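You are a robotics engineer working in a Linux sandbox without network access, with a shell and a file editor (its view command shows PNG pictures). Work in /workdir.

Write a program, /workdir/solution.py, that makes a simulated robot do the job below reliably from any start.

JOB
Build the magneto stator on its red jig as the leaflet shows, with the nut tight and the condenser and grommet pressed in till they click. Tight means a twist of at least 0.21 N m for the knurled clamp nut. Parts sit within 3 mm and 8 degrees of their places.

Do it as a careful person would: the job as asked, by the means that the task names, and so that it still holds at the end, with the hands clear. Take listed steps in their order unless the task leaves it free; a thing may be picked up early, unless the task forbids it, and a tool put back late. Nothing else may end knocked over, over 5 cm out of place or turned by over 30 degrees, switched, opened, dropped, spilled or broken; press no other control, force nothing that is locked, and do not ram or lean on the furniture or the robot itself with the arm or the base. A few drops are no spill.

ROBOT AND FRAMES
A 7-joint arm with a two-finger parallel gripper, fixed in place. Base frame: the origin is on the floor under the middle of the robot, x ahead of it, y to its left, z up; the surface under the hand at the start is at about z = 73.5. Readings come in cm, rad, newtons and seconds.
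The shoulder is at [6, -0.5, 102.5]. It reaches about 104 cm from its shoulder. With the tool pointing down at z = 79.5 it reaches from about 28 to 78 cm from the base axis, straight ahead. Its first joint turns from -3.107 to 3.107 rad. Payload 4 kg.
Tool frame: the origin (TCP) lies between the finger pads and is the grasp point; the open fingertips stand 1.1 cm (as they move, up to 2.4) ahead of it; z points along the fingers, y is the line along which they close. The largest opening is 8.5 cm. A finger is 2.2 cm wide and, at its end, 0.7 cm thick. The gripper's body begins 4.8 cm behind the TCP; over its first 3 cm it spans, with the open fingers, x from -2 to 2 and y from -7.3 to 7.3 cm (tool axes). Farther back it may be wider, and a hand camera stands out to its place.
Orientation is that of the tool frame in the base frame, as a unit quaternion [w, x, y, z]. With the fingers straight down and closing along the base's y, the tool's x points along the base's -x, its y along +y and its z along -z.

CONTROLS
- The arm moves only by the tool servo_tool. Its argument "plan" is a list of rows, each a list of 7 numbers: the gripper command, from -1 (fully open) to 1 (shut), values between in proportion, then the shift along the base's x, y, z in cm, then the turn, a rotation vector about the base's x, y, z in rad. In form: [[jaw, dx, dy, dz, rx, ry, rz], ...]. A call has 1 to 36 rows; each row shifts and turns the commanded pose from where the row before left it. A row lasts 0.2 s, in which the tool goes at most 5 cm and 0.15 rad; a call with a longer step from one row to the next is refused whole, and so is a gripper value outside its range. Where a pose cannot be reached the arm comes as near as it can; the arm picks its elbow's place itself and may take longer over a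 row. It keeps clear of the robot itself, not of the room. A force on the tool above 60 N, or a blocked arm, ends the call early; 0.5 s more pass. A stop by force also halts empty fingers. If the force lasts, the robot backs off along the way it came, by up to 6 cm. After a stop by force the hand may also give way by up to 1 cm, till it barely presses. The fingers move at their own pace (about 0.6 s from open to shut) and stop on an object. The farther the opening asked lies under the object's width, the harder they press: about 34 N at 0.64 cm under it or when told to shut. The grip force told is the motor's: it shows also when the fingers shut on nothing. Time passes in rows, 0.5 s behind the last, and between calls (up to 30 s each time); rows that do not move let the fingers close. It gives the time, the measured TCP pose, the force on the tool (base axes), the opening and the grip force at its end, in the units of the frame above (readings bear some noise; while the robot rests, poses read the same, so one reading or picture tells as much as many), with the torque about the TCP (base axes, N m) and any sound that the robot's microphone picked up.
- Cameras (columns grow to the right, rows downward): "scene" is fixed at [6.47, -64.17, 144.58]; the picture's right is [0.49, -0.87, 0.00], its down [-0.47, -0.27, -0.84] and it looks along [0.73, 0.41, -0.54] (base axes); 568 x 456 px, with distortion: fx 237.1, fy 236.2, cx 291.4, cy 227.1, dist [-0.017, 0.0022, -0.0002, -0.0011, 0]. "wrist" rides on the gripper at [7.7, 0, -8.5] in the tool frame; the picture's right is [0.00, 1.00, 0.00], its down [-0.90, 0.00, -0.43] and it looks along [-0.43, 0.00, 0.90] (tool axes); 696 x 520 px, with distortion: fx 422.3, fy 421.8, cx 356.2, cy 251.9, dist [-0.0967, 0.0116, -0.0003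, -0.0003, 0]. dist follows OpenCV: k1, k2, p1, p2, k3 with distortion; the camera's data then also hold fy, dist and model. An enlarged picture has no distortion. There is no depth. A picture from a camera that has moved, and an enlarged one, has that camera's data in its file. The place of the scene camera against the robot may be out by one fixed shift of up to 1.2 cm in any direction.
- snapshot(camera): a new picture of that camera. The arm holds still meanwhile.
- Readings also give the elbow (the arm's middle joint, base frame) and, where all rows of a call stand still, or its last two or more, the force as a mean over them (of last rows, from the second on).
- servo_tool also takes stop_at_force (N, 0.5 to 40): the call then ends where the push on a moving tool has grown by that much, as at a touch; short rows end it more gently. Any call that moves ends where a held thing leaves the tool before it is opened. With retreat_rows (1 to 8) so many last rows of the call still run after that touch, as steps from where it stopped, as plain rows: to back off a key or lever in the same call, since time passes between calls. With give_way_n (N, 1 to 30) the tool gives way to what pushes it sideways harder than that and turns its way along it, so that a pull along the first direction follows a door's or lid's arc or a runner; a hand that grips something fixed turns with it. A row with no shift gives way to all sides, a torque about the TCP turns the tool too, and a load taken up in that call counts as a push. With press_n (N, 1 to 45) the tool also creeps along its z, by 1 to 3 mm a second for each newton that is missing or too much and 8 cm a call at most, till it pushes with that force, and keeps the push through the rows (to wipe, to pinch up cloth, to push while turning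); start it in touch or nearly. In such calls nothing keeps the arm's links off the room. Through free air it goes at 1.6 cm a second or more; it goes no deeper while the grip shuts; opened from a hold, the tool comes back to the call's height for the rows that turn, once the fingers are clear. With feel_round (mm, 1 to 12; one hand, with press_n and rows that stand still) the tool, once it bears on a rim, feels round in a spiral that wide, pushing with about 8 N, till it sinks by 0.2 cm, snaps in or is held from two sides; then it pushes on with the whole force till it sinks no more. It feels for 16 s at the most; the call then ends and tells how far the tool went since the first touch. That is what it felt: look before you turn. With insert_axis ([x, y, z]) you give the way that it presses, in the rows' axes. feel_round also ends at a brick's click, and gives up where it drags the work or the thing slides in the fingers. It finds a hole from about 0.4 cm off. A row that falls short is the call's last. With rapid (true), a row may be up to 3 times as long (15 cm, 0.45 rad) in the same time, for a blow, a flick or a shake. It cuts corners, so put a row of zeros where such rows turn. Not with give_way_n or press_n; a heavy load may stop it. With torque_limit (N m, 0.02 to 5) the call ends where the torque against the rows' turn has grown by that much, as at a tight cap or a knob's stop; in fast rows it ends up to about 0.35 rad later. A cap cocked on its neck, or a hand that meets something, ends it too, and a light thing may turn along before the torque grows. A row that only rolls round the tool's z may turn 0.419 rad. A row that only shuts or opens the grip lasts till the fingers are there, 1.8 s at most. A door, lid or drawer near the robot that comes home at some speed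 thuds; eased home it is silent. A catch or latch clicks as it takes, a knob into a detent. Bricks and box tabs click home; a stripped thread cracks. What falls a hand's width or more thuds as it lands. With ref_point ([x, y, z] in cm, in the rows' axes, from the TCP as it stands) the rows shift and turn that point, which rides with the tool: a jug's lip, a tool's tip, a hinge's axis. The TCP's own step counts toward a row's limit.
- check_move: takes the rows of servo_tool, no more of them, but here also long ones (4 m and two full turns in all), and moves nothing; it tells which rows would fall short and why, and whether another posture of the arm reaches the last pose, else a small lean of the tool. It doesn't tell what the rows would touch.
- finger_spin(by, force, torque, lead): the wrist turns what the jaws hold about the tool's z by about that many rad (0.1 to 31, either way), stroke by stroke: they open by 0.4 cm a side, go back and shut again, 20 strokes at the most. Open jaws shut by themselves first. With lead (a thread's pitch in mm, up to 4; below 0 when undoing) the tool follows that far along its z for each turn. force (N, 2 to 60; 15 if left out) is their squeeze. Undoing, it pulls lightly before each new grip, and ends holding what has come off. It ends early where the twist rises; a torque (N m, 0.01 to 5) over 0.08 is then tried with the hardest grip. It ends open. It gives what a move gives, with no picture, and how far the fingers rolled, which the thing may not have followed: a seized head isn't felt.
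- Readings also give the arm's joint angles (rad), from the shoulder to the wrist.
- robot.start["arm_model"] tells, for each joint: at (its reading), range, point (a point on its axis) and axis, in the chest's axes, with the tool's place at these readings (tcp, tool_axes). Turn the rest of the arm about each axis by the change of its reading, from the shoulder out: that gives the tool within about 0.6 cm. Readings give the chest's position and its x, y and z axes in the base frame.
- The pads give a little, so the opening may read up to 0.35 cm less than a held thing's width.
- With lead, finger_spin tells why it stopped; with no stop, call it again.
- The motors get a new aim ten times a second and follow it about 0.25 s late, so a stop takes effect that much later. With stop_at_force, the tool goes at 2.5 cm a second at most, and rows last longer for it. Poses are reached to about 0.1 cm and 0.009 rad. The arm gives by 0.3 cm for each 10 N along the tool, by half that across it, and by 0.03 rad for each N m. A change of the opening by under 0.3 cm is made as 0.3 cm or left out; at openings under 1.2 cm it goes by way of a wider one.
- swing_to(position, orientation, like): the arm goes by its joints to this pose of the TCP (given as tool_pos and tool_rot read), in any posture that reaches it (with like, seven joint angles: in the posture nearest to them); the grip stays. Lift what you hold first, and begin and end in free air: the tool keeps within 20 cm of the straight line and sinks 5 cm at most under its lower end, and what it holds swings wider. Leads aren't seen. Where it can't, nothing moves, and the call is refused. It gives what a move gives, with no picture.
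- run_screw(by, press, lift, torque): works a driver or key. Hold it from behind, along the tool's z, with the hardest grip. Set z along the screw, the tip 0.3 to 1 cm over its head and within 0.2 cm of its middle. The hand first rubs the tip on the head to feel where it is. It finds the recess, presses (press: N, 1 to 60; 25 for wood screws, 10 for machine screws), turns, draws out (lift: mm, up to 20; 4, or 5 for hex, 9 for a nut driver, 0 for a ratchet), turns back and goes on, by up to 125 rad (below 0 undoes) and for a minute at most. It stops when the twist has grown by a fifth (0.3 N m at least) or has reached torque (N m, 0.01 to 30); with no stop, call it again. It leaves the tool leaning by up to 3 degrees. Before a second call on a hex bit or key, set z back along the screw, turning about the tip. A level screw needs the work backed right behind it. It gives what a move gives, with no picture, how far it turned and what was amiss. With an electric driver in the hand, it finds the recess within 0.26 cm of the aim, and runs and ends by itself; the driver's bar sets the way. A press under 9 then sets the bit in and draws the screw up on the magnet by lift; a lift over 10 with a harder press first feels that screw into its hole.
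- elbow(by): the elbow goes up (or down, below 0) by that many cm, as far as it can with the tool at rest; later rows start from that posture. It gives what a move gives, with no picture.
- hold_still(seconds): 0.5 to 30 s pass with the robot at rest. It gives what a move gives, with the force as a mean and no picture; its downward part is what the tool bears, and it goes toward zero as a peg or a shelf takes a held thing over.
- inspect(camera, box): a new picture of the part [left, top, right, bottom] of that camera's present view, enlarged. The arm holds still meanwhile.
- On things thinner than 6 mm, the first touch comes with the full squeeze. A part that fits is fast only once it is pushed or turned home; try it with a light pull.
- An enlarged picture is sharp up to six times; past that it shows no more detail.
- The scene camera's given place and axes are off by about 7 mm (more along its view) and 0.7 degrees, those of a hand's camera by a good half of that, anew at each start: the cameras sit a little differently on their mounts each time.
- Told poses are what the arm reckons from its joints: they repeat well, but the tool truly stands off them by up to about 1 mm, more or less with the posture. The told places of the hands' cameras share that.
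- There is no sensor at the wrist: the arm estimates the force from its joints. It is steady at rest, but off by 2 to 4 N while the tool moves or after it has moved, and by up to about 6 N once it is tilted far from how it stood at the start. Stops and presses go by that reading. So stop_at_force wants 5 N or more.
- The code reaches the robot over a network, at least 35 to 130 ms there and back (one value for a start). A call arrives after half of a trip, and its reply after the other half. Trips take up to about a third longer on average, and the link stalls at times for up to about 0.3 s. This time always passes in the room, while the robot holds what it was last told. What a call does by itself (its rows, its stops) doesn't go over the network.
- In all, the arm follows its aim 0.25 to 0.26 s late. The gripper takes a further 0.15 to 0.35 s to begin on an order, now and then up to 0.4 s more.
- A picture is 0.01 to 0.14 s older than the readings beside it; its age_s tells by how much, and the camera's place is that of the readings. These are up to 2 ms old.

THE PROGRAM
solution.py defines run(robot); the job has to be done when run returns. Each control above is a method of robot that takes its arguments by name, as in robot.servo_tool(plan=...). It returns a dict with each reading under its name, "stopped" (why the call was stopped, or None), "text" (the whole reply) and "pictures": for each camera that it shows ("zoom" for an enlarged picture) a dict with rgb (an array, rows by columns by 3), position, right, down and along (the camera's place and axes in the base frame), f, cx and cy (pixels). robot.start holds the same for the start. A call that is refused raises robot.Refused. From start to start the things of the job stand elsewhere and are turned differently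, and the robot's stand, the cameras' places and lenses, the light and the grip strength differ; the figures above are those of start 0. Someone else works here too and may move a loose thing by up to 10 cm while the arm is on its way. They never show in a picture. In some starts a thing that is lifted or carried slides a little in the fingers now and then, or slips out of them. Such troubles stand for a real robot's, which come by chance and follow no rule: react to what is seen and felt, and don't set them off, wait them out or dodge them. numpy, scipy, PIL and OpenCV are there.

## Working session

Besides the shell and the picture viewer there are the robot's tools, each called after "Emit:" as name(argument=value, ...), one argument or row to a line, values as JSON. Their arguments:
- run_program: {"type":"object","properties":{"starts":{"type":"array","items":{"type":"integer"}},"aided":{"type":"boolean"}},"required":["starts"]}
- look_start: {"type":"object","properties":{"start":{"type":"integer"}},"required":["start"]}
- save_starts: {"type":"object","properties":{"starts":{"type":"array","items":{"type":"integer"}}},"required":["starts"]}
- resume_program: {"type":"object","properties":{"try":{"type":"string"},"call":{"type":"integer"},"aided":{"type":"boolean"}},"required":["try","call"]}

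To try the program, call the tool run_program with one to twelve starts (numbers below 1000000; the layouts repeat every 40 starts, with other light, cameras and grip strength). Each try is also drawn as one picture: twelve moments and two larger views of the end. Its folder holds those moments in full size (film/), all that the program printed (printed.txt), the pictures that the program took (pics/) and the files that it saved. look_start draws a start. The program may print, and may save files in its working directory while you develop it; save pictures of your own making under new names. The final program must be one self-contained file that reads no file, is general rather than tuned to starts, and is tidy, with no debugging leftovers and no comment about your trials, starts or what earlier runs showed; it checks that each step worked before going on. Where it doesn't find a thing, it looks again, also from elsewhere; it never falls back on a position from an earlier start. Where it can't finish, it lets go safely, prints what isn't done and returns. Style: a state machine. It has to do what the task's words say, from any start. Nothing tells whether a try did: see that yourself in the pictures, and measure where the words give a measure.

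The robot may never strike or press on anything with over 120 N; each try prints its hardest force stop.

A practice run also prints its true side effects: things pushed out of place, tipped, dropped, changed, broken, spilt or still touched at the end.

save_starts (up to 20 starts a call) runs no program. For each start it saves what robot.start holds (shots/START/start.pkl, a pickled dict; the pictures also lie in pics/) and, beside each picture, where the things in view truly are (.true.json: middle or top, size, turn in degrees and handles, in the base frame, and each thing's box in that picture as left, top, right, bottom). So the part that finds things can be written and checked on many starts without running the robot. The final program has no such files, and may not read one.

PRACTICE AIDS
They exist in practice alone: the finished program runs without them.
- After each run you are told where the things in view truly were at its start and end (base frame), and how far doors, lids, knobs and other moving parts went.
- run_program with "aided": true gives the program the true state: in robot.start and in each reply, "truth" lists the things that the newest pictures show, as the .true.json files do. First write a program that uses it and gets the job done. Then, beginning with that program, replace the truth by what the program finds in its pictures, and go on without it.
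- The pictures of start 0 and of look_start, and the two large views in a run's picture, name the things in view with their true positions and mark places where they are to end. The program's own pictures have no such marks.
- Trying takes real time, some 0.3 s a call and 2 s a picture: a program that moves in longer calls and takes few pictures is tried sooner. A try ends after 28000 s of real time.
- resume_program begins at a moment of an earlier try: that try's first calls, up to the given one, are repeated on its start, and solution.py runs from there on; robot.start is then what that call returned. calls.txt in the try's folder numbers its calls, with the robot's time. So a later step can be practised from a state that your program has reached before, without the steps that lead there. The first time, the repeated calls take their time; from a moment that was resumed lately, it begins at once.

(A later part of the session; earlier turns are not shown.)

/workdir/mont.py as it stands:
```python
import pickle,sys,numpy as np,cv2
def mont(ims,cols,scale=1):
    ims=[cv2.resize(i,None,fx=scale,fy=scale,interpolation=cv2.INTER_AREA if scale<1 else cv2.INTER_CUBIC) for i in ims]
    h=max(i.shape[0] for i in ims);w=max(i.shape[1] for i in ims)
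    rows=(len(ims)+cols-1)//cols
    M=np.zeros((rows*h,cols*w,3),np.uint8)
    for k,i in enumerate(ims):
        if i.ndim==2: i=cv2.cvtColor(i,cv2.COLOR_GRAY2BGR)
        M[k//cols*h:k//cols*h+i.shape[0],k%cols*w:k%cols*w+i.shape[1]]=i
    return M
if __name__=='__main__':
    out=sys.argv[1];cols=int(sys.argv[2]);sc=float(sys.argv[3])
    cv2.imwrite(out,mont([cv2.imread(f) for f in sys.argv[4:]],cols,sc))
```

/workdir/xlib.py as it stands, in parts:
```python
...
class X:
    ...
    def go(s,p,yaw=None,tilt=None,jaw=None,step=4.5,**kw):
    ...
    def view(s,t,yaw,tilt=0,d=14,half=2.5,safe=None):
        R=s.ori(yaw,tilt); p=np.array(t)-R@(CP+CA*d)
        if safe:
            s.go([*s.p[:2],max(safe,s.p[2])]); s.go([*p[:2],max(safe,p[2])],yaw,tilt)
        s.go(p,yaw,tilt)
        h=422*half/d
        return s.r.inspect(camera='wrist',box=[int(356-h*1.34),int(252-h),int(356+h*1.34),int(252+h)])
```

View /workdir/v/a.png

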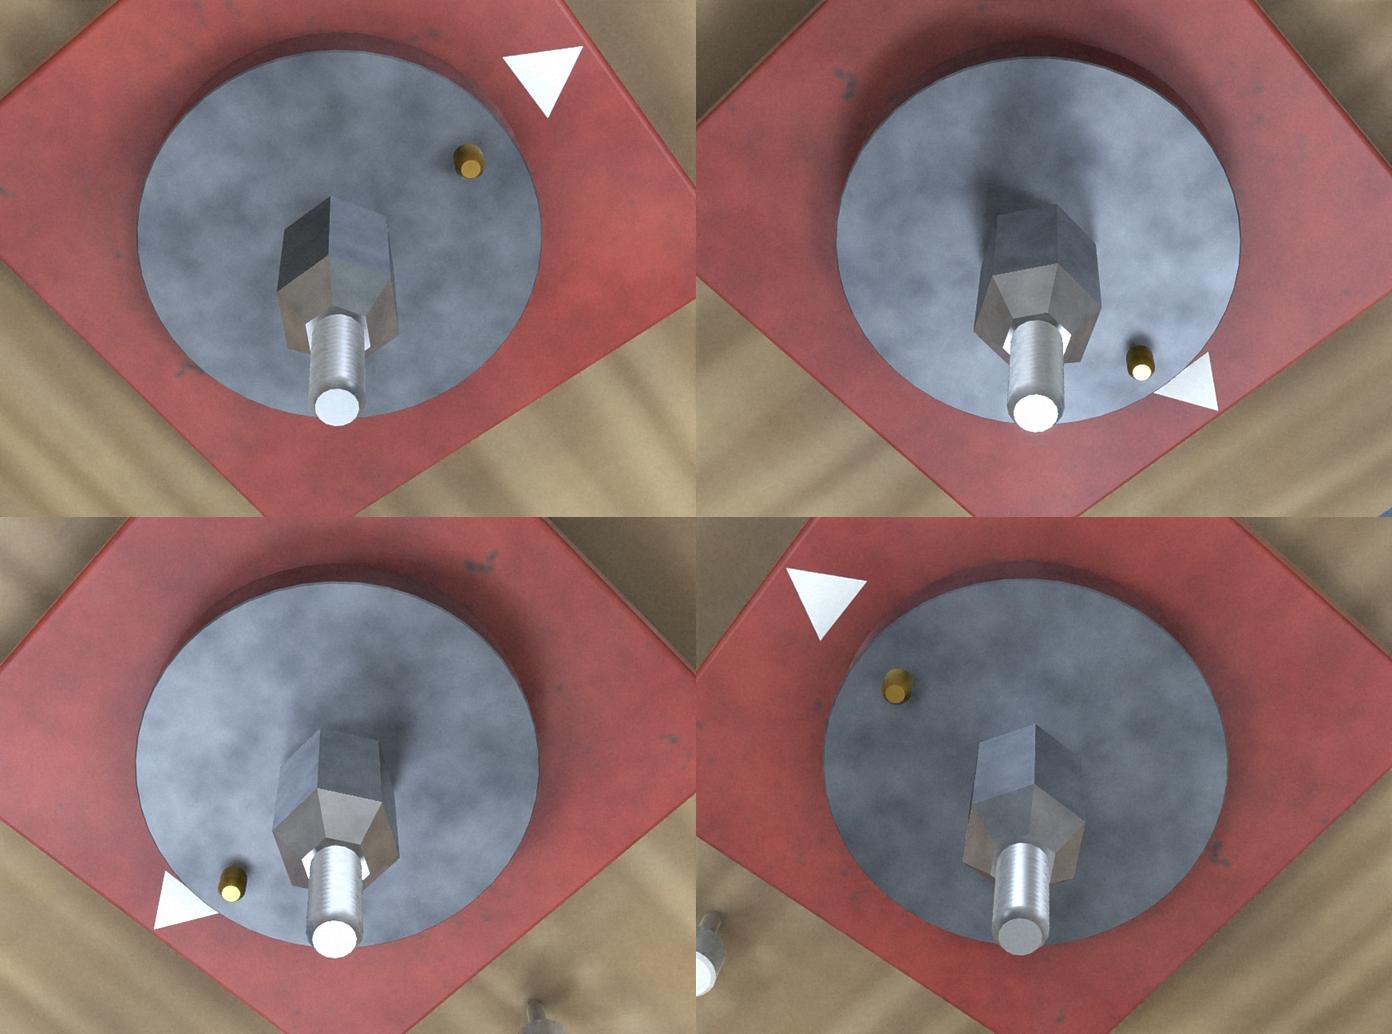

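View /workdir/v/b.png

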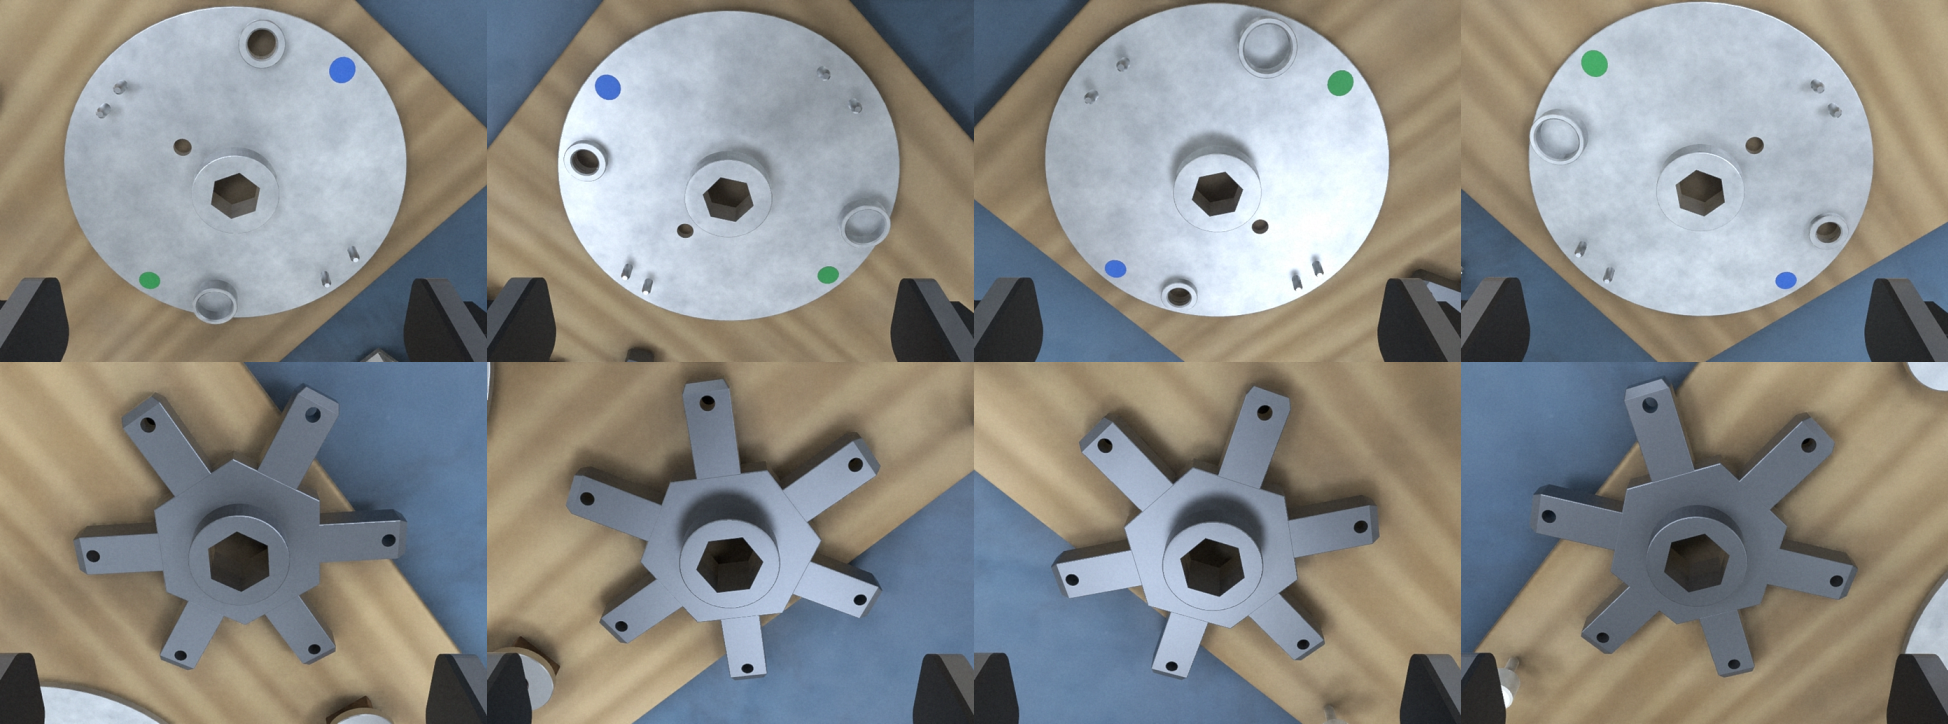

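View /workdir/v/c.png

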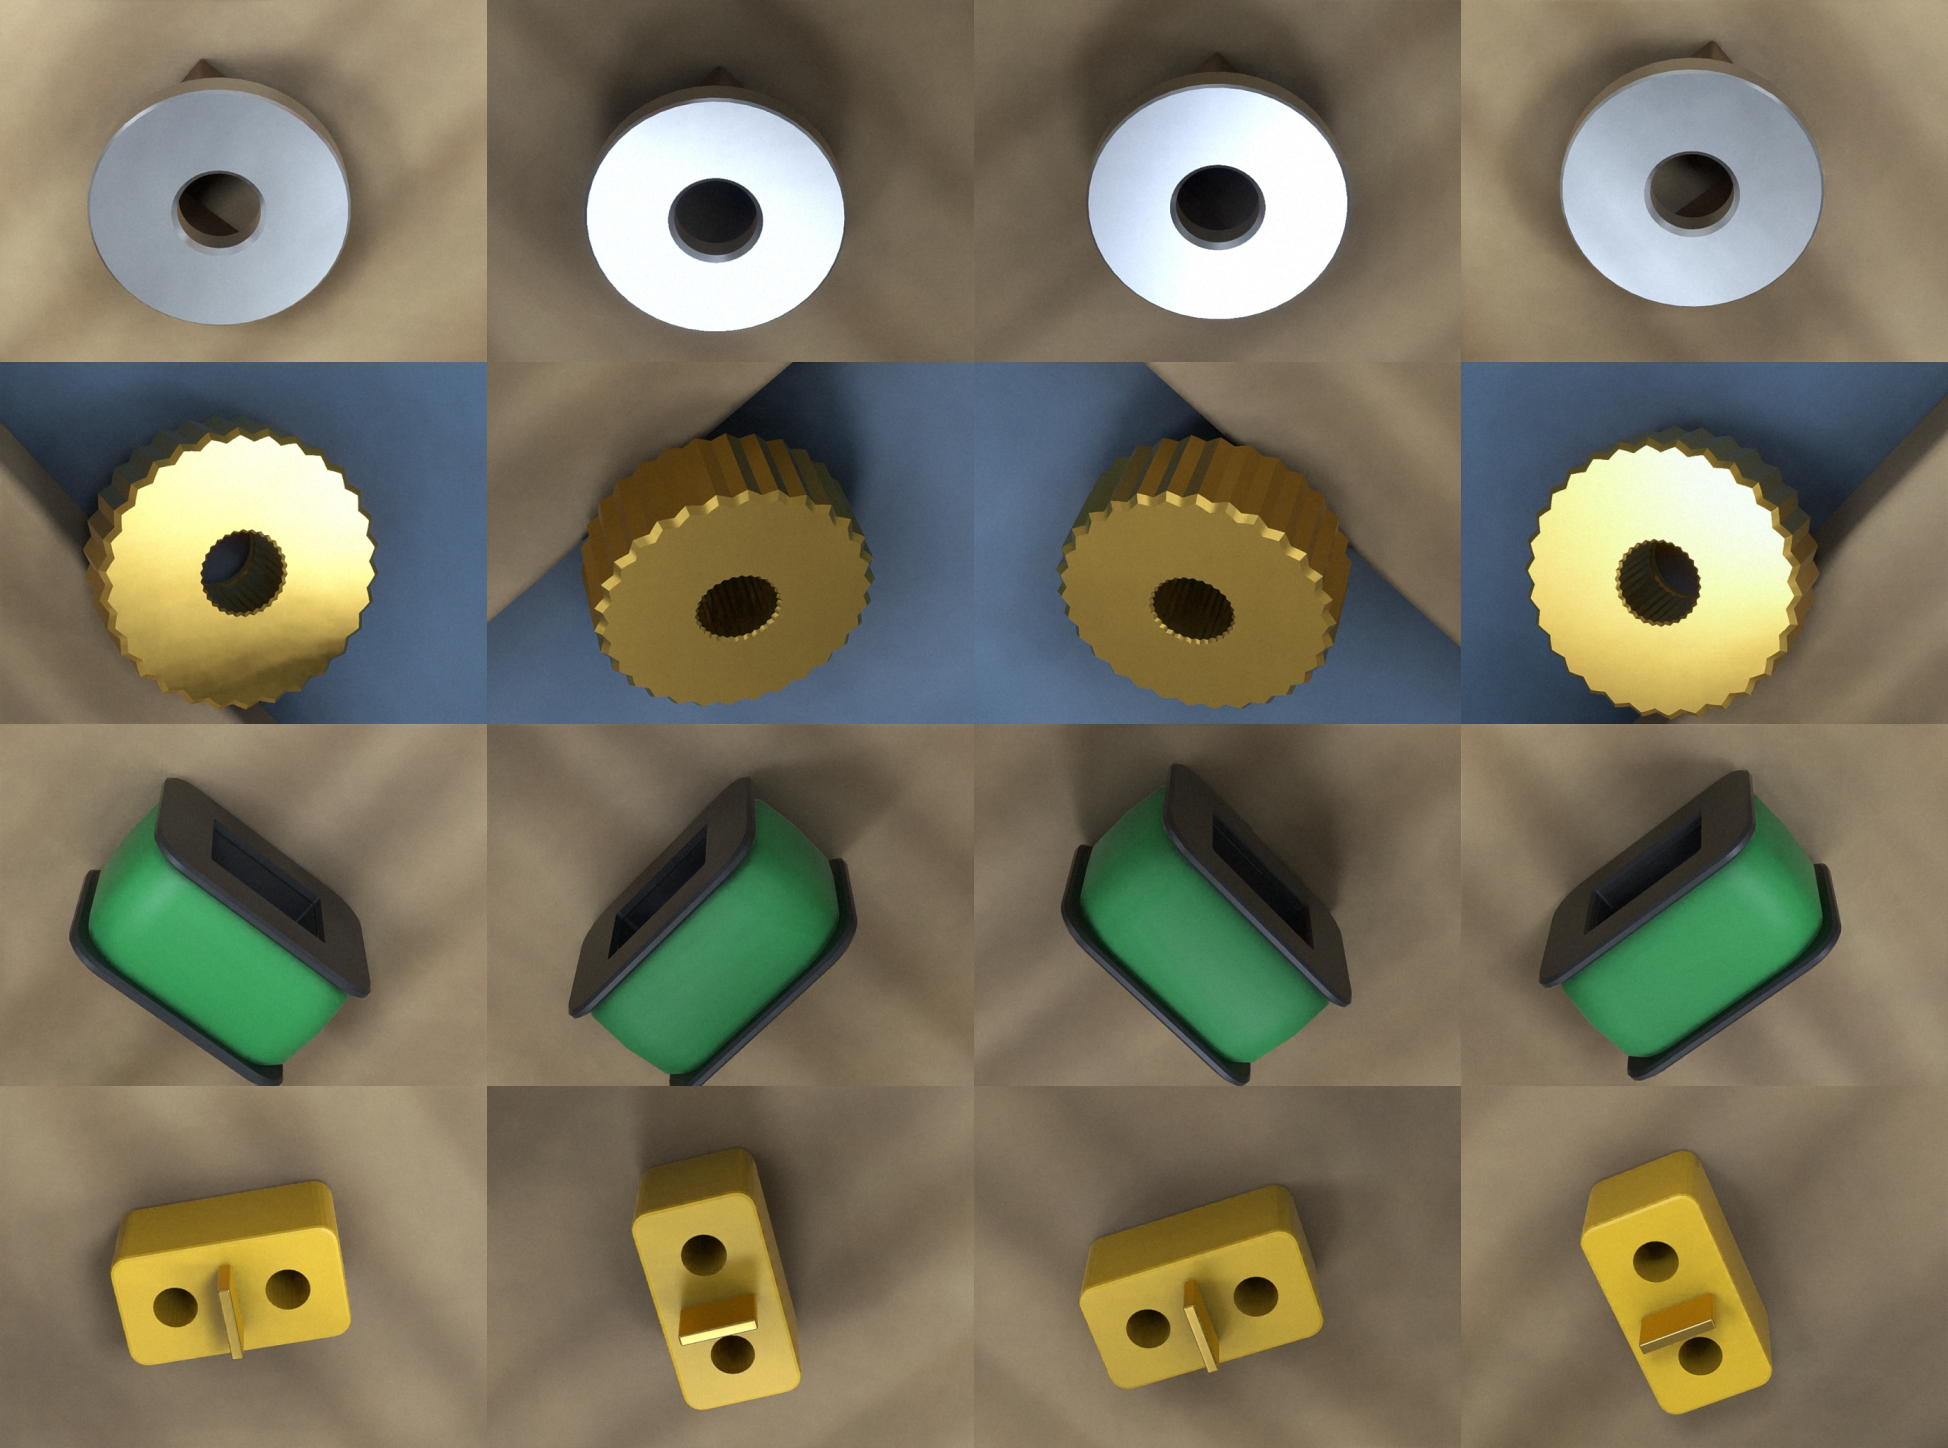

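View /workdir/v/d.png

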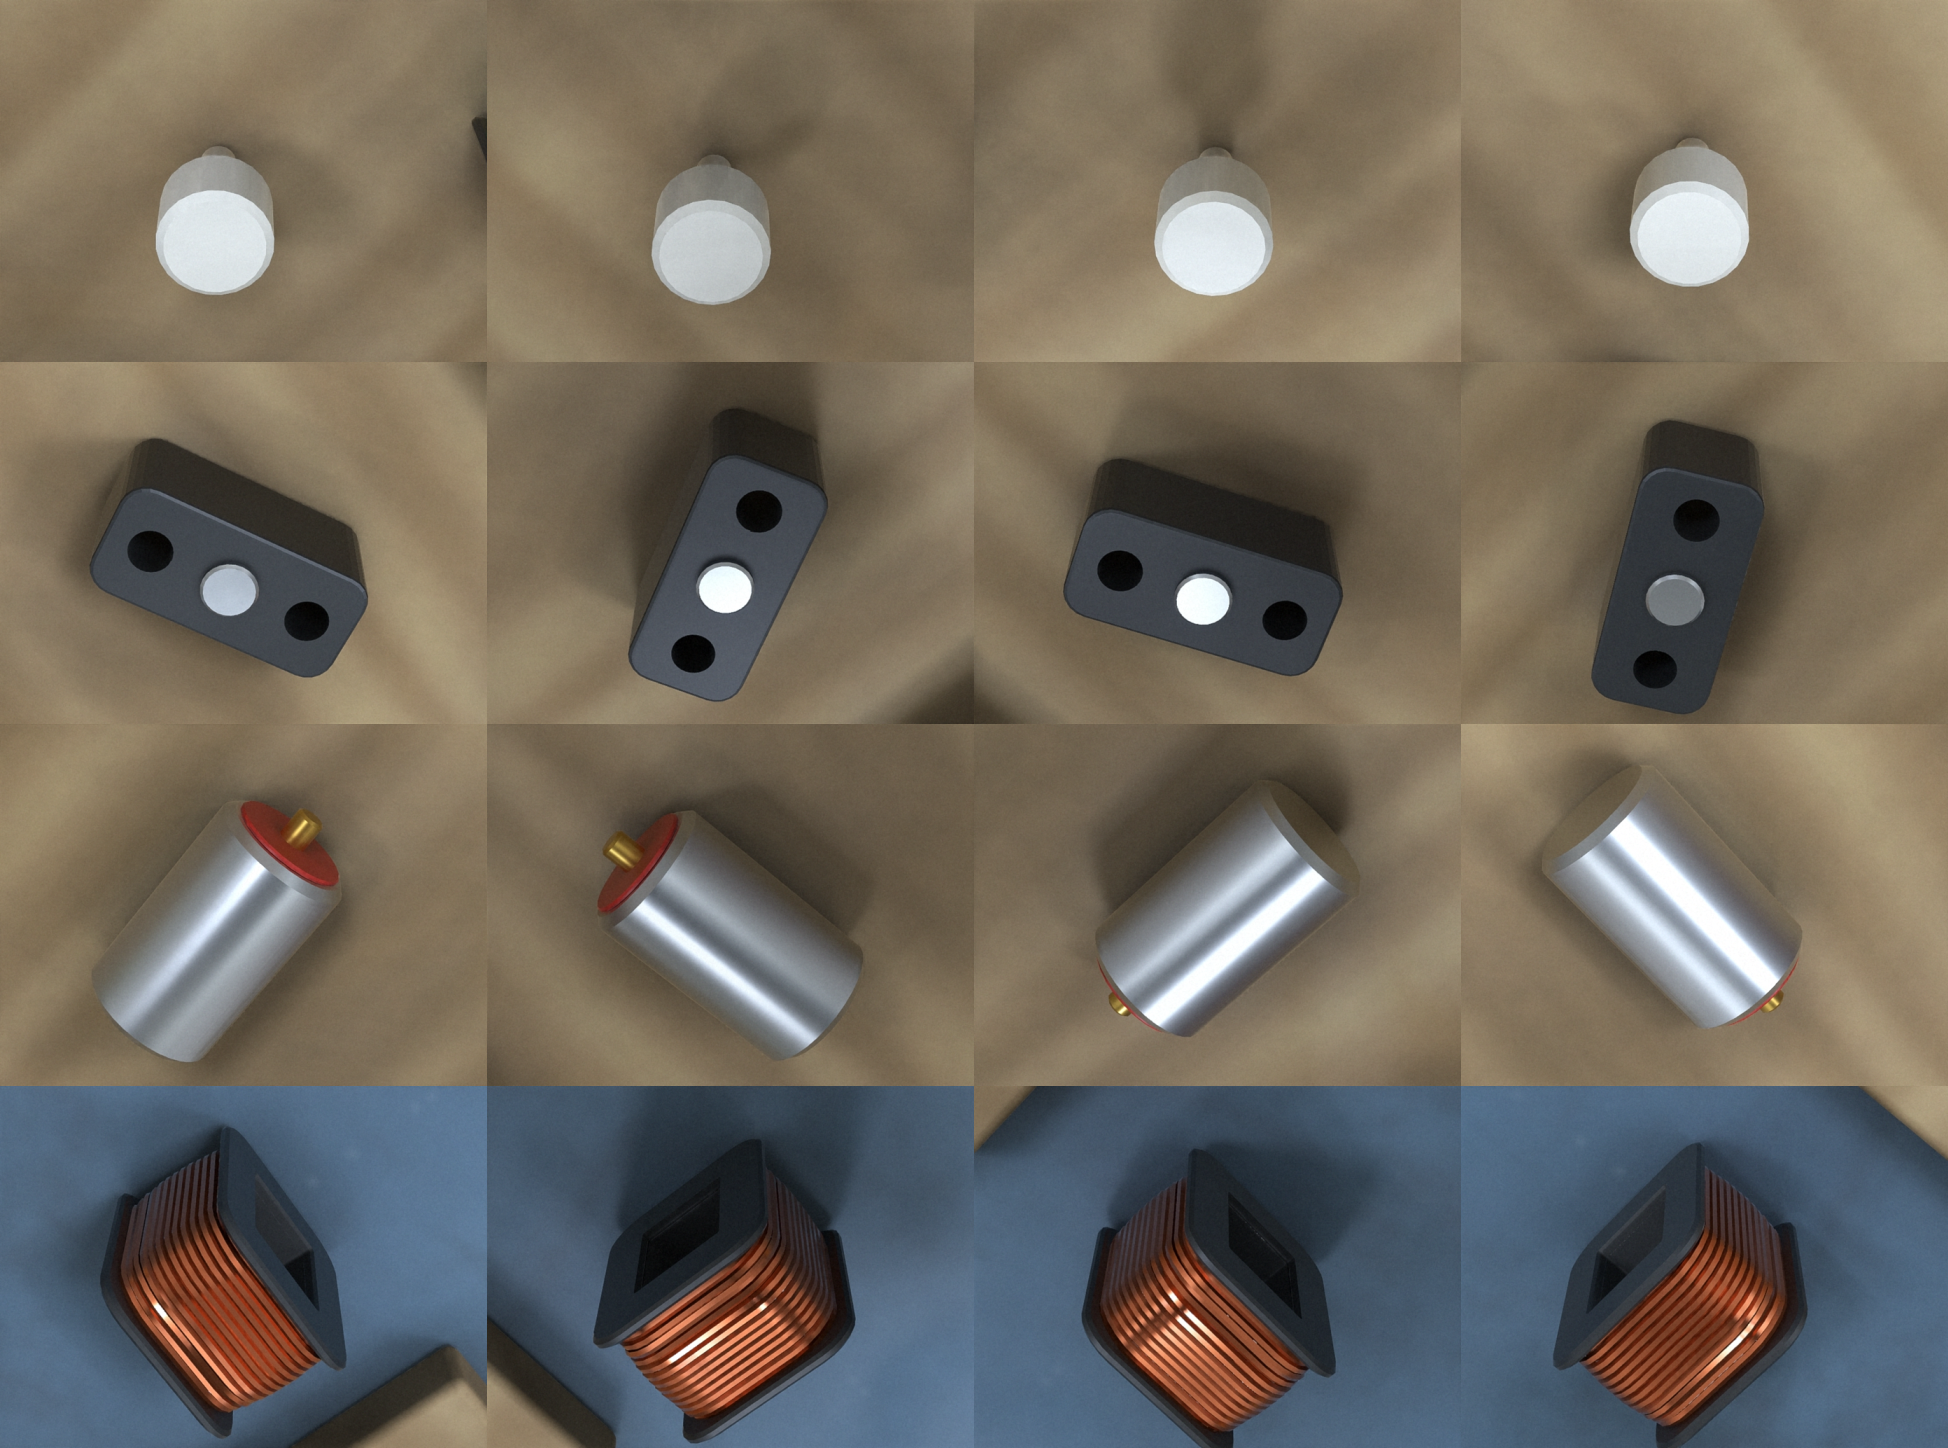

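```bash
cd /workdir; cat > prog.py <<'E'
def run(robot):
    x=X(robot)
    az=np.arctan2(0.4149,0.7293)
    x.go([42,-44,112],az+np.pi/2)
    robot.inspect(camera='scene',box=[200,90,390,290])
    x.go(x.p,az+np.pi)
    robot.inspect(camera='scene',box=[200,90,390,290])
    x.go(x.p,jaw=1);robot.hold_still(seconds=1)
    robot.inspect(camera='scene',box=[200,90,390,290])
    x.go(x.p,az+1.5*np.pi)
    robot.inspect(camera='scene',box=[200,90,390,290])
    x.go(x.p,az+np.pi,0.55)
    robot.inspect(camera='scene',box=[200,90,390,290])
    x.go([42,0,92],np.pi,0)
    for j in (-1,-0.6,-0.2,0.2,0.4,0.6,0.8,1):
        x.go(x.p,jaw=j);r=robot.hold_still(seconds=1);print(j,r['grip_width'],r['finger_force'])
        w=(1-j)/2*8.5
        h=max(110,w*21+50)
        robot.inspect(camera='wrist',box=[int(356-h),290,int(356+h),520])
    x.go(x.p,jaw=-1)
    x.go([55,-10,92],0.5,0)
    x.view([65.5,-34.0,74.3],0.2,0,16,3,safe=88)
    x.view([65.5,-34.0,74.3],2.5,0,16,3)
    x.view([67,-17,75.5],2.5,0,26,9,safe=90)
    x.view([67,-17,75.5],0.9,0,26,9)
    x.view([73,-25.5,75.5],0.9,0,16,3)
    x.go([*x.p[:2],92])
    for t,y,h,d in (([57.1,-14.6,75.6],0.4,1.7,19),([60.3,-11.6,75.6],0.3,2,19),([63,2,79],0.4,5,24),([55.1,19.9,75.5],0.9,4,24),([56.5,29.5,75.5],1.0,2,19),([70,25.5,75],0.9,5,26)):
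        x.view(t,y,-0.45,d,h,safe=90)
    x.go([*x.p[:2],92]);x.go([50,0,100],0.3,0)
E
cat xlib.py prog.py > solution.py
```

```text
(no output)
```

Emit:
run_program(
  starts=[0],
)

```text
start 0: the program ran to its end; ended at 97 s after 79 calls; force stops 1, the hardest at 60 N; side effects: none; picture: runs/007_start0/film.png
truly, at the start (base frame, cm): stator back plate middle [70.0, 25.5, 75.1], turned -90.0 degrees; six pole core middle [55.1, 19.9, 75.5], turned 85.0 degrees; thick clamp washer middle [56.5, 29.5, 75.5], turned -90.0 degrees; green charge coil middle [60.3, -11.6, 75.6], turned -90.0 degrees; white locking peg middle [57.1, -14.6, 75.6], turned -150.0 degrees; copper lighting coil middle [49.4, -14.2, 74.6], turned 106.0 degrees; white locking peg middle [52.9, 11.3, 75.6], turned -145.0 degrees; copper lighting coil middle [52.7, -32.8, 74.9], turned 176.0 degrees; white locking peg middle [60.8, -6.3, 75.6], turned 53.0 degrees; blue battery coil middle [52.0, -18.6, 75.6], turned 33.0 degrees; white locking peg middle [77.6, 0.3, 75.6], turned 168.0 degrees; copper lighting coil middle [78.2, 4.2, 75.6], turned -74.0 degrees; white locking peg middle [73.6, -25.1, 75.6], turned 35.0 degrees; copper lighting coil middle [62.6, -28.2, 75.6], turned 83.0 degrees; white locking peg middle [58.4, -28.8, 75.6], turned -10.0 degrees; black pulse pickup middle [73.2, -11.1, 75.3], turned -65.0 degrees
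truly, at the end (base frame, cm): stator back plate middle [70.0, 25.5, 75.1], turned -90.0 degrees; six pole core middle [55.1, 19.9, 75.5], turned 85.0 degrees; thick clamp washer middle [56.5, 29.4, 75.5], turned -90.0 degrees; green charge coil middle [60.3, -11.6, 75.6], turned -90.0 degrees; white locking peg middle [57.2, -14.7, 75.6], turned -150.0 degrees; copper lighting coil middle [49.4, -14.2, 74.6], turned 106.0 degrees; white locking peg middle [52.9, 11.2, 75.6], turned -145.0 degrees; copper lighting coil middle [52.7, -32.8, 74.9], turned 176.0 degrees; white locking peg middle [60.9, -6.3, 75.6], turned 53.0 degrees; blue battery coil middle [52.0, -18.6, 75.6], turned 33.0 degrees; white locking peg middle [77.7, 0.3, 75.6], turned 168.0 degrees; copper lighting coil middle [78.2, 4.2, 75.6], turned -74.0 degrees; white locking peg middle [73.7, -25.1, 75.6], turned 35.0 degrees; copper lighting coil middle [62.6, -28.2, 75.6], turned 83.0 degrees; white locking peg middle [58.5, -28.9, 75.6], turned -10.0 degrees; black pulse pickup middle [73.3, -11.1, 75.3], turned -65.0 degrees
 2.447, -2.396, 0.775, -0.026] [1.8, 1.0, 1.0] 8.52 None
go [ 53.28 -16.21  83.21] 0.4 -0.45 -> [52.27, -15.24, 80.17] [0.265, 0.923, 0.867, 2.468, -2.566, 1.031, 0.021] [1.6, 0.9, 0.9] 8.52 None
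go [ 53.28 -16.21  90.  ] 0.4 -0.45 -> [52.33, -15.22, 87.08] [0.332, 0.649, 0.946, 2.443, -2.388, 0.775, -0.035] [2.1, 0.0, 1.0] 8.52 None
go [ 56.34 -12.82  90.  ] 0.3 -0.45 -> [55.4, -11.79, 87.05] [0.538, 0.674, 0.937, 2.368, -2.564, 0.567, -0.157] [1.6, -0.1, 2.0] 8.52 None
go [ 56.34 -12.82  83.21] 0.3 -0.45 -> [55.36, -11.85, 80.22] [0.49, 0.932, 0.885, 2.391, -2.7, 0.806, -0.161] [1.2, 1.7, 2.7] 8.52 None
go [ 56.34 -12.82  90.  ] 0.3 -0.45 -> [55.38, -11.78, 87.01] [0.539, 0.675, 0.937, 2.37, -2.564, 0.569, -0.159] [0.6, 0.9, 1.4] 8.52 None
go [55.59 -1.13 90.  ] 0.4 -0.45 -> [54.63, -0.19, 87.02] [0.906, 0.684, 0.984, 2.402, -2.731, 0.463, -0.183] [1.5, -0.7, 1.8] 8.52 None
go [55.59 -1.13 89.73] 0.4 -0.45 -> [54.6, -0.09, 86.79] [0.908, 0.695, 0.983, 2.405, -2.737, 0.471, -0.185] [1.3, -0.4, 2.0] 8.52 None
go [55.59 -1.13 90.  ] 0.4 -0.45 -> [54.59, -0.09, 86.99] [0.909, 0.688, 0.984, 2.403, -2.733, 0.464, -0.185] [1.7, 0.0, 1.7] 8.52 None
go [50.1 13.6 90. ] 0.9 -0.45 -> [49.11, 14.67, 87.06] [1.021, 0.565, 0.801, 2.531, -2.782, 0.635, 0.166] [0.8, 0.8, 1.3] 8.52 None
go [50.1  13.6  86.23] 0.9 -0.45 -> [49.34, 14.65, 84.25] [0.744, 0.604, 0.421, 2.534, -3.081, 0.717, 0.468] [0.4, 1.0, 0.7] 8.52 None
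go [50.1 13.6 90. ] 0.9 -0.45 -> [49.35, 14.65, 88.04] [0.869, 0.463, 0.585, 2.501, -2.951, 0.529, 0.375] [1.6, 0.8, 0.7] 8.52 None
go [54.26 26.01 90.  ] 1.0 -0.45 -> [53.54, 26.95, 88.04] [1.194, 0.62, 0.759, 2.218, -2.704, 0.339, -0.059] [0.6, 1.0, 0.4] 8.52 None
go [54.26 26.01 83.11] 1.0 -0.45 -> [53.57, 27.08, 81.13] [1.201, 0.86, 0.787, 2.243, -2.752, 0.565, -0.138] [1.0, -0.6, -1.1] 8.52 None
go [54.26 26.01 90.  ] 1.0 -0.45 -> [53.44, 27.13, 88.0] [1.23, 0.639, 0.808, 2.22, -2.635, 0.358, -0.143] [2.1, 0.4, -2.0] 8.52 None
go [64.03 17.98 90.  ] 0.9 -0.45 -> [63.23, 19.17, 87.99] [0.843, 0.665, 0.663, 2.053, -2.407, 0.342, -0.232] [1.6, 0.9, 0.4] 8.52 None
go [64.03 17.98 86.99] 0.9 -0.45 -> [63.25, 19.11, 85.01] [0.859, 0.754, 0.696, 2.068, -2.487, 0.435, -0.197] [0.9, 0.7, 0.8] 8.52 None
go [64.03 17.98 92.  ] 0.9 -0.45 -> [63.31, 18.98, 90.04] [0.812, 0.6, 0.616, 2.037, -2.346, 0.272, -0.258] [1.4, 1.6, 0.7] 8.52 None
go [ 50.   0. 100.] 0.3 0 -> [49.19, 1.07, 98.03] [0.532, 0.244, 0.222, 1.943, -2.585, -0.85, -0.141] [1.6, 1.3, 2.2] 8.52 None
```

```bash
cd /workdir; cat runs/007_start0/printed.txt | head -52; python3 - <<'E'
import cv2,glob
from mont import mont
fs=sorted(glob.glob('runs/007_start0/pics/*zoom.png'))
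print(len(fs))
ims=[cv2.imread(f) for f in fs]
cv2.imwrite('v/a.png',mont(ims[:5],3,1.2))
cv2.imwrite('v/b.png',mont(ims[5:13],4,0.7))
cv2.imwrite('v/c.png',mont(ims[13:],4,0.7))
E
```

```text
go [ 42. -44. 112.] 2.09 0.0 -> [41.99, -44.0, 111.92] [-0.834, 0.675, 0.164, 0.653, -0.11, 1.819, -0.115] [-0.1, 1.1, 1.0] 8.52 None
go [ 42. -44. 112.] 3.66 0.0 -> [42.05, -43.94, 111.87] [-0.923, 0.677, -0.112, 0.656, 0.073, 1.808, 1.374] [-0.2, 0.5, 1.2] 8.52 None
go [ 42. -44. 112.] 3.66 0.0 -> [42.08, -43.92, 111.88] [-0.922, 0.677, -0.112, 0.656, 0.073, 1.808, 1.372] [-0.5, 0.5, 1.0] 0.0 None
go [ 42. -44. 112.] 5.23 0.0 -> [41.99, -43.95, 111.9] [-1.011, 0.698, -0.386, 0.649, 0.253, 1.822, 2.866] [2.1, 0.9, 1.0] 0.0 None
go [ 42. -44. 112.] 3.66 0.55 -> [42.0, -43.84, 111.9] [-0.937, 0.826, -0.099, 0.372, 0.007, 2.053, 2.581] [0.5, 0.4, 1.3] 0.0 None
go [42.  0. 92.] 3.14 0 -> [41.98, 0.19, 91.77] [-0.138, 0.637, -0.112, 1.534, -0.035, 1.477, 1.204] [-0.3, 1.2, 1.7] 0.0 None
go [42.  0. 92.] 3.14 0 -> [42.0, 0.18, 91.79] [-0.141, 0.637, -0.112, 1.532, -0.037, 1.477, 1.208] [-0.1, 1.0, 1.7] 8.52 None
-1 8.52 0.1
go [42.  0. 92.] 3.14 0 -> [42.0, 0.17, 91.79] [-0.141, 0.637, -0.112, 1.532, -0.037, 1.477, 1.208] [-0.2, 0.7, 1.7] 6.83 None
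-0.6 6.83 0.1
go [42.  0. 92.] 3.14 0 -> [42.0, 0.17, 91.79] [-0.141, 0.637, -0.112, 1.532, -0.037, 1.477, 1.208] [-0.2, 0.9, 1.6] 5.12 None
-0.2 5.12 0.1
go [42.  0. 92.] 3.14 0 -> [42.0, 0.17, 91.79] [-0.141, 0.637, -0.112, 1.532, -0.037, 1.477, 1.208] [-0.3, 0.9, 1.7] 3.43 None
0.2 3.43 0.0
go [42.  0. 92.] 3.14 0 -> [42.0, 0.17, 91.79] [-0.141, 0.637, -0.112, 1.532, -0.037, 1.477, 1.208] [-0.1, 0.8, 1.7] 2.52 None
0.4 2.52 0.1
go [42.  0. 92.] 3.14 0 -> [42.0, 0.17, 91.79] [-0.141, 0.637, -0.112, 1.532, -0.037, 1.477, 1.208] [-0.1, 0.8, 1.6] 1.72 None
0.6 1.72 0.1
go [42.  0. 92.] 3.14 0 -> [42.0, 0.17, 91.79] [-0.141, 0.637, -0.112, 1.532, -0.037, 1.477, 1.208] [-0.1, 0.8, 1.7] 0.88 None
0.8 0.88 0.0
go [42.  0. 92.] 3.14 0 -> [42.0, 0.17, 91.79] [-0.141, 0.637, -0.112, 1.532, -0.037, 1.477, 1.208] [-0.2, 0.8, 1.7] 0.0 None
1 0.0 27.6
go [42.  0. 92.] 3.14 0 -> [42.0, 0.17, 91.79] [-0.141, 0.637, -0.112, 1.532, -0.037, 1.477, 1.208] [-0.1, 1.0, 1.8] 8.52 None
go [ 55. -10.  92.] 0.5 0 -> [54.99, -9.99, 91.86] [-0.138, 0.379, 0.323, 2.023, -0.955, 0.531, -0.281] [1.0, 1.1, 1.2] 8.52 None
go [ 55. -10.  92.] 0.5 0 -> [54.99, -9.94, 91.87] [-0.138, 0.377, 0.321, 2.025, -0.955, 0.531, -0.279] [1.0, 1.1, 1.0] 8.52 None
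go [ 66.35 -33.83  88.  ] 0.2 0 -> [66.43, -33.7, 87.93] [-0.38, 0.819, 0.469, 1.374, -0.956, 0.785, -0.506] [0.6, 0.9, 0.7] 8.52 None
go [ 66.35 -33.83  80.24] 0.2 0 -> [66.34, -33.81, 80.0] [-0.436, 0.925, 0.363, 1.422, -1.066, 0.639, -0.349] [0.6, 0.4, 1.1] 8.52 None
go [ 64.81 -33.48  80.24] 2.5 0 -> [65.23, -33.39, 80.05] [-0.71, 1.492, 0.272, 0.028, -0.738, 1.838, 0.232] [1.2, 1.4, 0.2] 8.52 None
go [ 64.81 -33.48  90.  ] 2.5 0 -> [65.13, -33.24, 84.34] [-0.709, 1.429, 0.349, 0.033, -0.822, 1.883, 0.206] [1.8, 0.2, -0.4] 8.52 None
go [ 69.75 -19.06  90.47] 2.5 0 -> [70.04, -18.86, 84.83] [-0.408, 1.148, 0.337, 0.695, -0.782, 1.529, 0.283] [-0.1, 0.0, -0.7] 8.52 None
go [ 69.75 -19.06  90.47] 2.5 0 -> [70.08, -18.79, 84.81] [-0.41, 1.15, 0.335, 0.693, -0.784, 1.531, 0.283] [-0.4, 0.2, -0.3] 8.52 None
go [ 64.86 -19.69  90.47] 0.9 0 -> [65.12, -19.48, 84.78] [0.091, 0.749, 0.66, 1.761, -1.203, 0.471, -0.67] [1.2, 0.2, 2.2] 8.52 None
go [ 73.54 -24.82  81.44] 0.9 0 -> [72.64, -23.83, 78.63] [-0.012, 1.002, 0.649, 1.438, -1.182, 0.56, -0.791] [0.2, 1.4, 6.4] 8.57 stopped in row 4: the force on the tool passed its limit at 60 N (the readings are from after the stop); the commanded pose is now the measured one
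go [ 73.54 -24.82  92.  ] 0.9 0 -> [72.59, -23.74, 89.03] [0.051, 0.866, 0.784, 1.388, -1.0, 0.737, -0.976] [0.2, -0.2, 1.2] 8.52 None
go [ 73.54 -24.82  92.  ] 0.9 0 -> [72.59, -23.75, 89.03] [0.051, 0.866, 0.784, 1.386, -1.0, 0.737, -0.976] [0.0, -0.2, 1.0] 8.52 None
go [ 53.28 -16.21  90.  ] 0.4 -0.45 -> [52.26, -15.29, 87.07] [0.33, 0.648, 0.942, 2.447, -2.396, 0.775, -0.026] [1.8, 1.0, 1.0] 8.52 None
go [ 53.28 -16.21  83.21] 0.4 -0.45 -> [52.27, -15.24, 80.17] [0.265, 0.923, 0.867, 2.468, -2.566, 1.031, 0.021] [1.6, 0.9, 0.9] 8.52 None
go [ 53.28 -16.21  90.  ] 0.4 -0.45 -> [52.33, -15.22, 87.08] [0.332, 0.649, 0.946, 2.443, -2.388, 0.775, -0.035] [2.1, 0.0, 1.0] 8.52 None
go [ 56.34 -12.82  90.  ] 0.3 -0.45 -> [55.4, -11.79, 87.05] [0.538, 0.674, 0.937, 2.368, -2.564, 0.567, -0.157] [1.6, -0.1, 2.0] 8.52 None
go [ 56.34 -12.82  83.21] 0.3 -0.45 -> [55.36, -11.85, 80.22] [0.49, 0.932, 0.885, 2.391, -2.7, 0.806, -0.161] [1.2, 1.7, 2.7] 8.52 None
go [ 56.34 -12.82  90.  ] 0.3 -0.45 -> [55.38, -11.78, 87.01] [0.539, 0.675, 0.937, 2.37, -2.564, 0.569, -0.159] [0.6, 0.9, 1.4] 8.52 None
go [55.59 -1.13 90.  ] 0.4 -0.45 -> [54.63, -0.19, 87.02] [0.906, 0.684, 0.984, 2.402, -2.731, 0.463, -0.183] [1.5, -0.7, 1.8] 8.52 None
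go [55.59 -1.13 89.73] 0.4 -0.45 -> [54.6, -0.09, 86.79] [0.908, 0.695, 0.983, 2.405, -2.737, 0.471, -0.185] [1.3, -0.4, 2.0] 8.52 None
go [55.59 -1.13 90.  ] 0.4 -0.45 -> [54.59, -0.09, 86.99] [0.909, 0.688, 0.984, 2.403, -2.733, 0.464, -0.185] [1.7, 0.0, 1.7] 8.52 None
go [50.1 13.6 90. ] 0.9 -0.45 -> [49.11, 14.67, 87.06] [1.021, 0.565, 0.801, 2.531, -2.782, 0.635, 0.166] [0.8, 0.8, 1.3] 8.52 None
go [50.1  13.6  86.23] 0.9 -0.45 -> [49.34, 14.65, 84.25] [0.744, 0.604, 0.421, 2.534, -3.081, 0.717, 0.468] [0.4, 1.0, 0.7] 8.52 None
go [50.1 13.6 90. ] 0.9 -0.45 -> [49.35, 14.65, 88.04] [0.869, 0.463, 0.585, 2.501, -2.951, 0.529, 0.375] [1.6, 0.8, 0.7] 8.52 None
go [54.26 26.01 90.  ] 1.0 -0.45 -> [53.54, 26.95, 88.04] [1.194, 0.62, 0.759, 2.218, -2.704, 0.339, -0.059] [0.6, 1.0, 0.4] 8.52 None
go [54.26 26.01 83.11] 1.0 -0.45 -> [53.57, 27.08, 81.13] [1.201, 0.86, 0.787, 2.243, -2.752, 0.565, -0.138] [1.0, -0.6, -1.1] 8.52 None
go [54.26 26.01 90.  ] 1.0 -0.45 -> [53.44, 27.13, 88.0] [1.23, 0.639, 0.808, 2.22, -2.635, 0.358, -0.143] [2.1, 0.4, -2.0] 8.52 None
go [64.03 17.98 90.  ] 0.9 -0.45 -> [63.23, 19.17, 87.99] [0.843, 0.665, 0.663, 2.053, -2.407, 0.342, -0.232] [1.6, 0.9, 0.4] 8.52 None
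go [64.03 17.98 86.99] 0.9 -0.45 -> [63.25, 19.11, 85.01] [0.859, 0.754, 0.696, 2.068, -2.487, 0.435, -0.197] [0.9, 0.7, 0.8] 8.52 None
24
```

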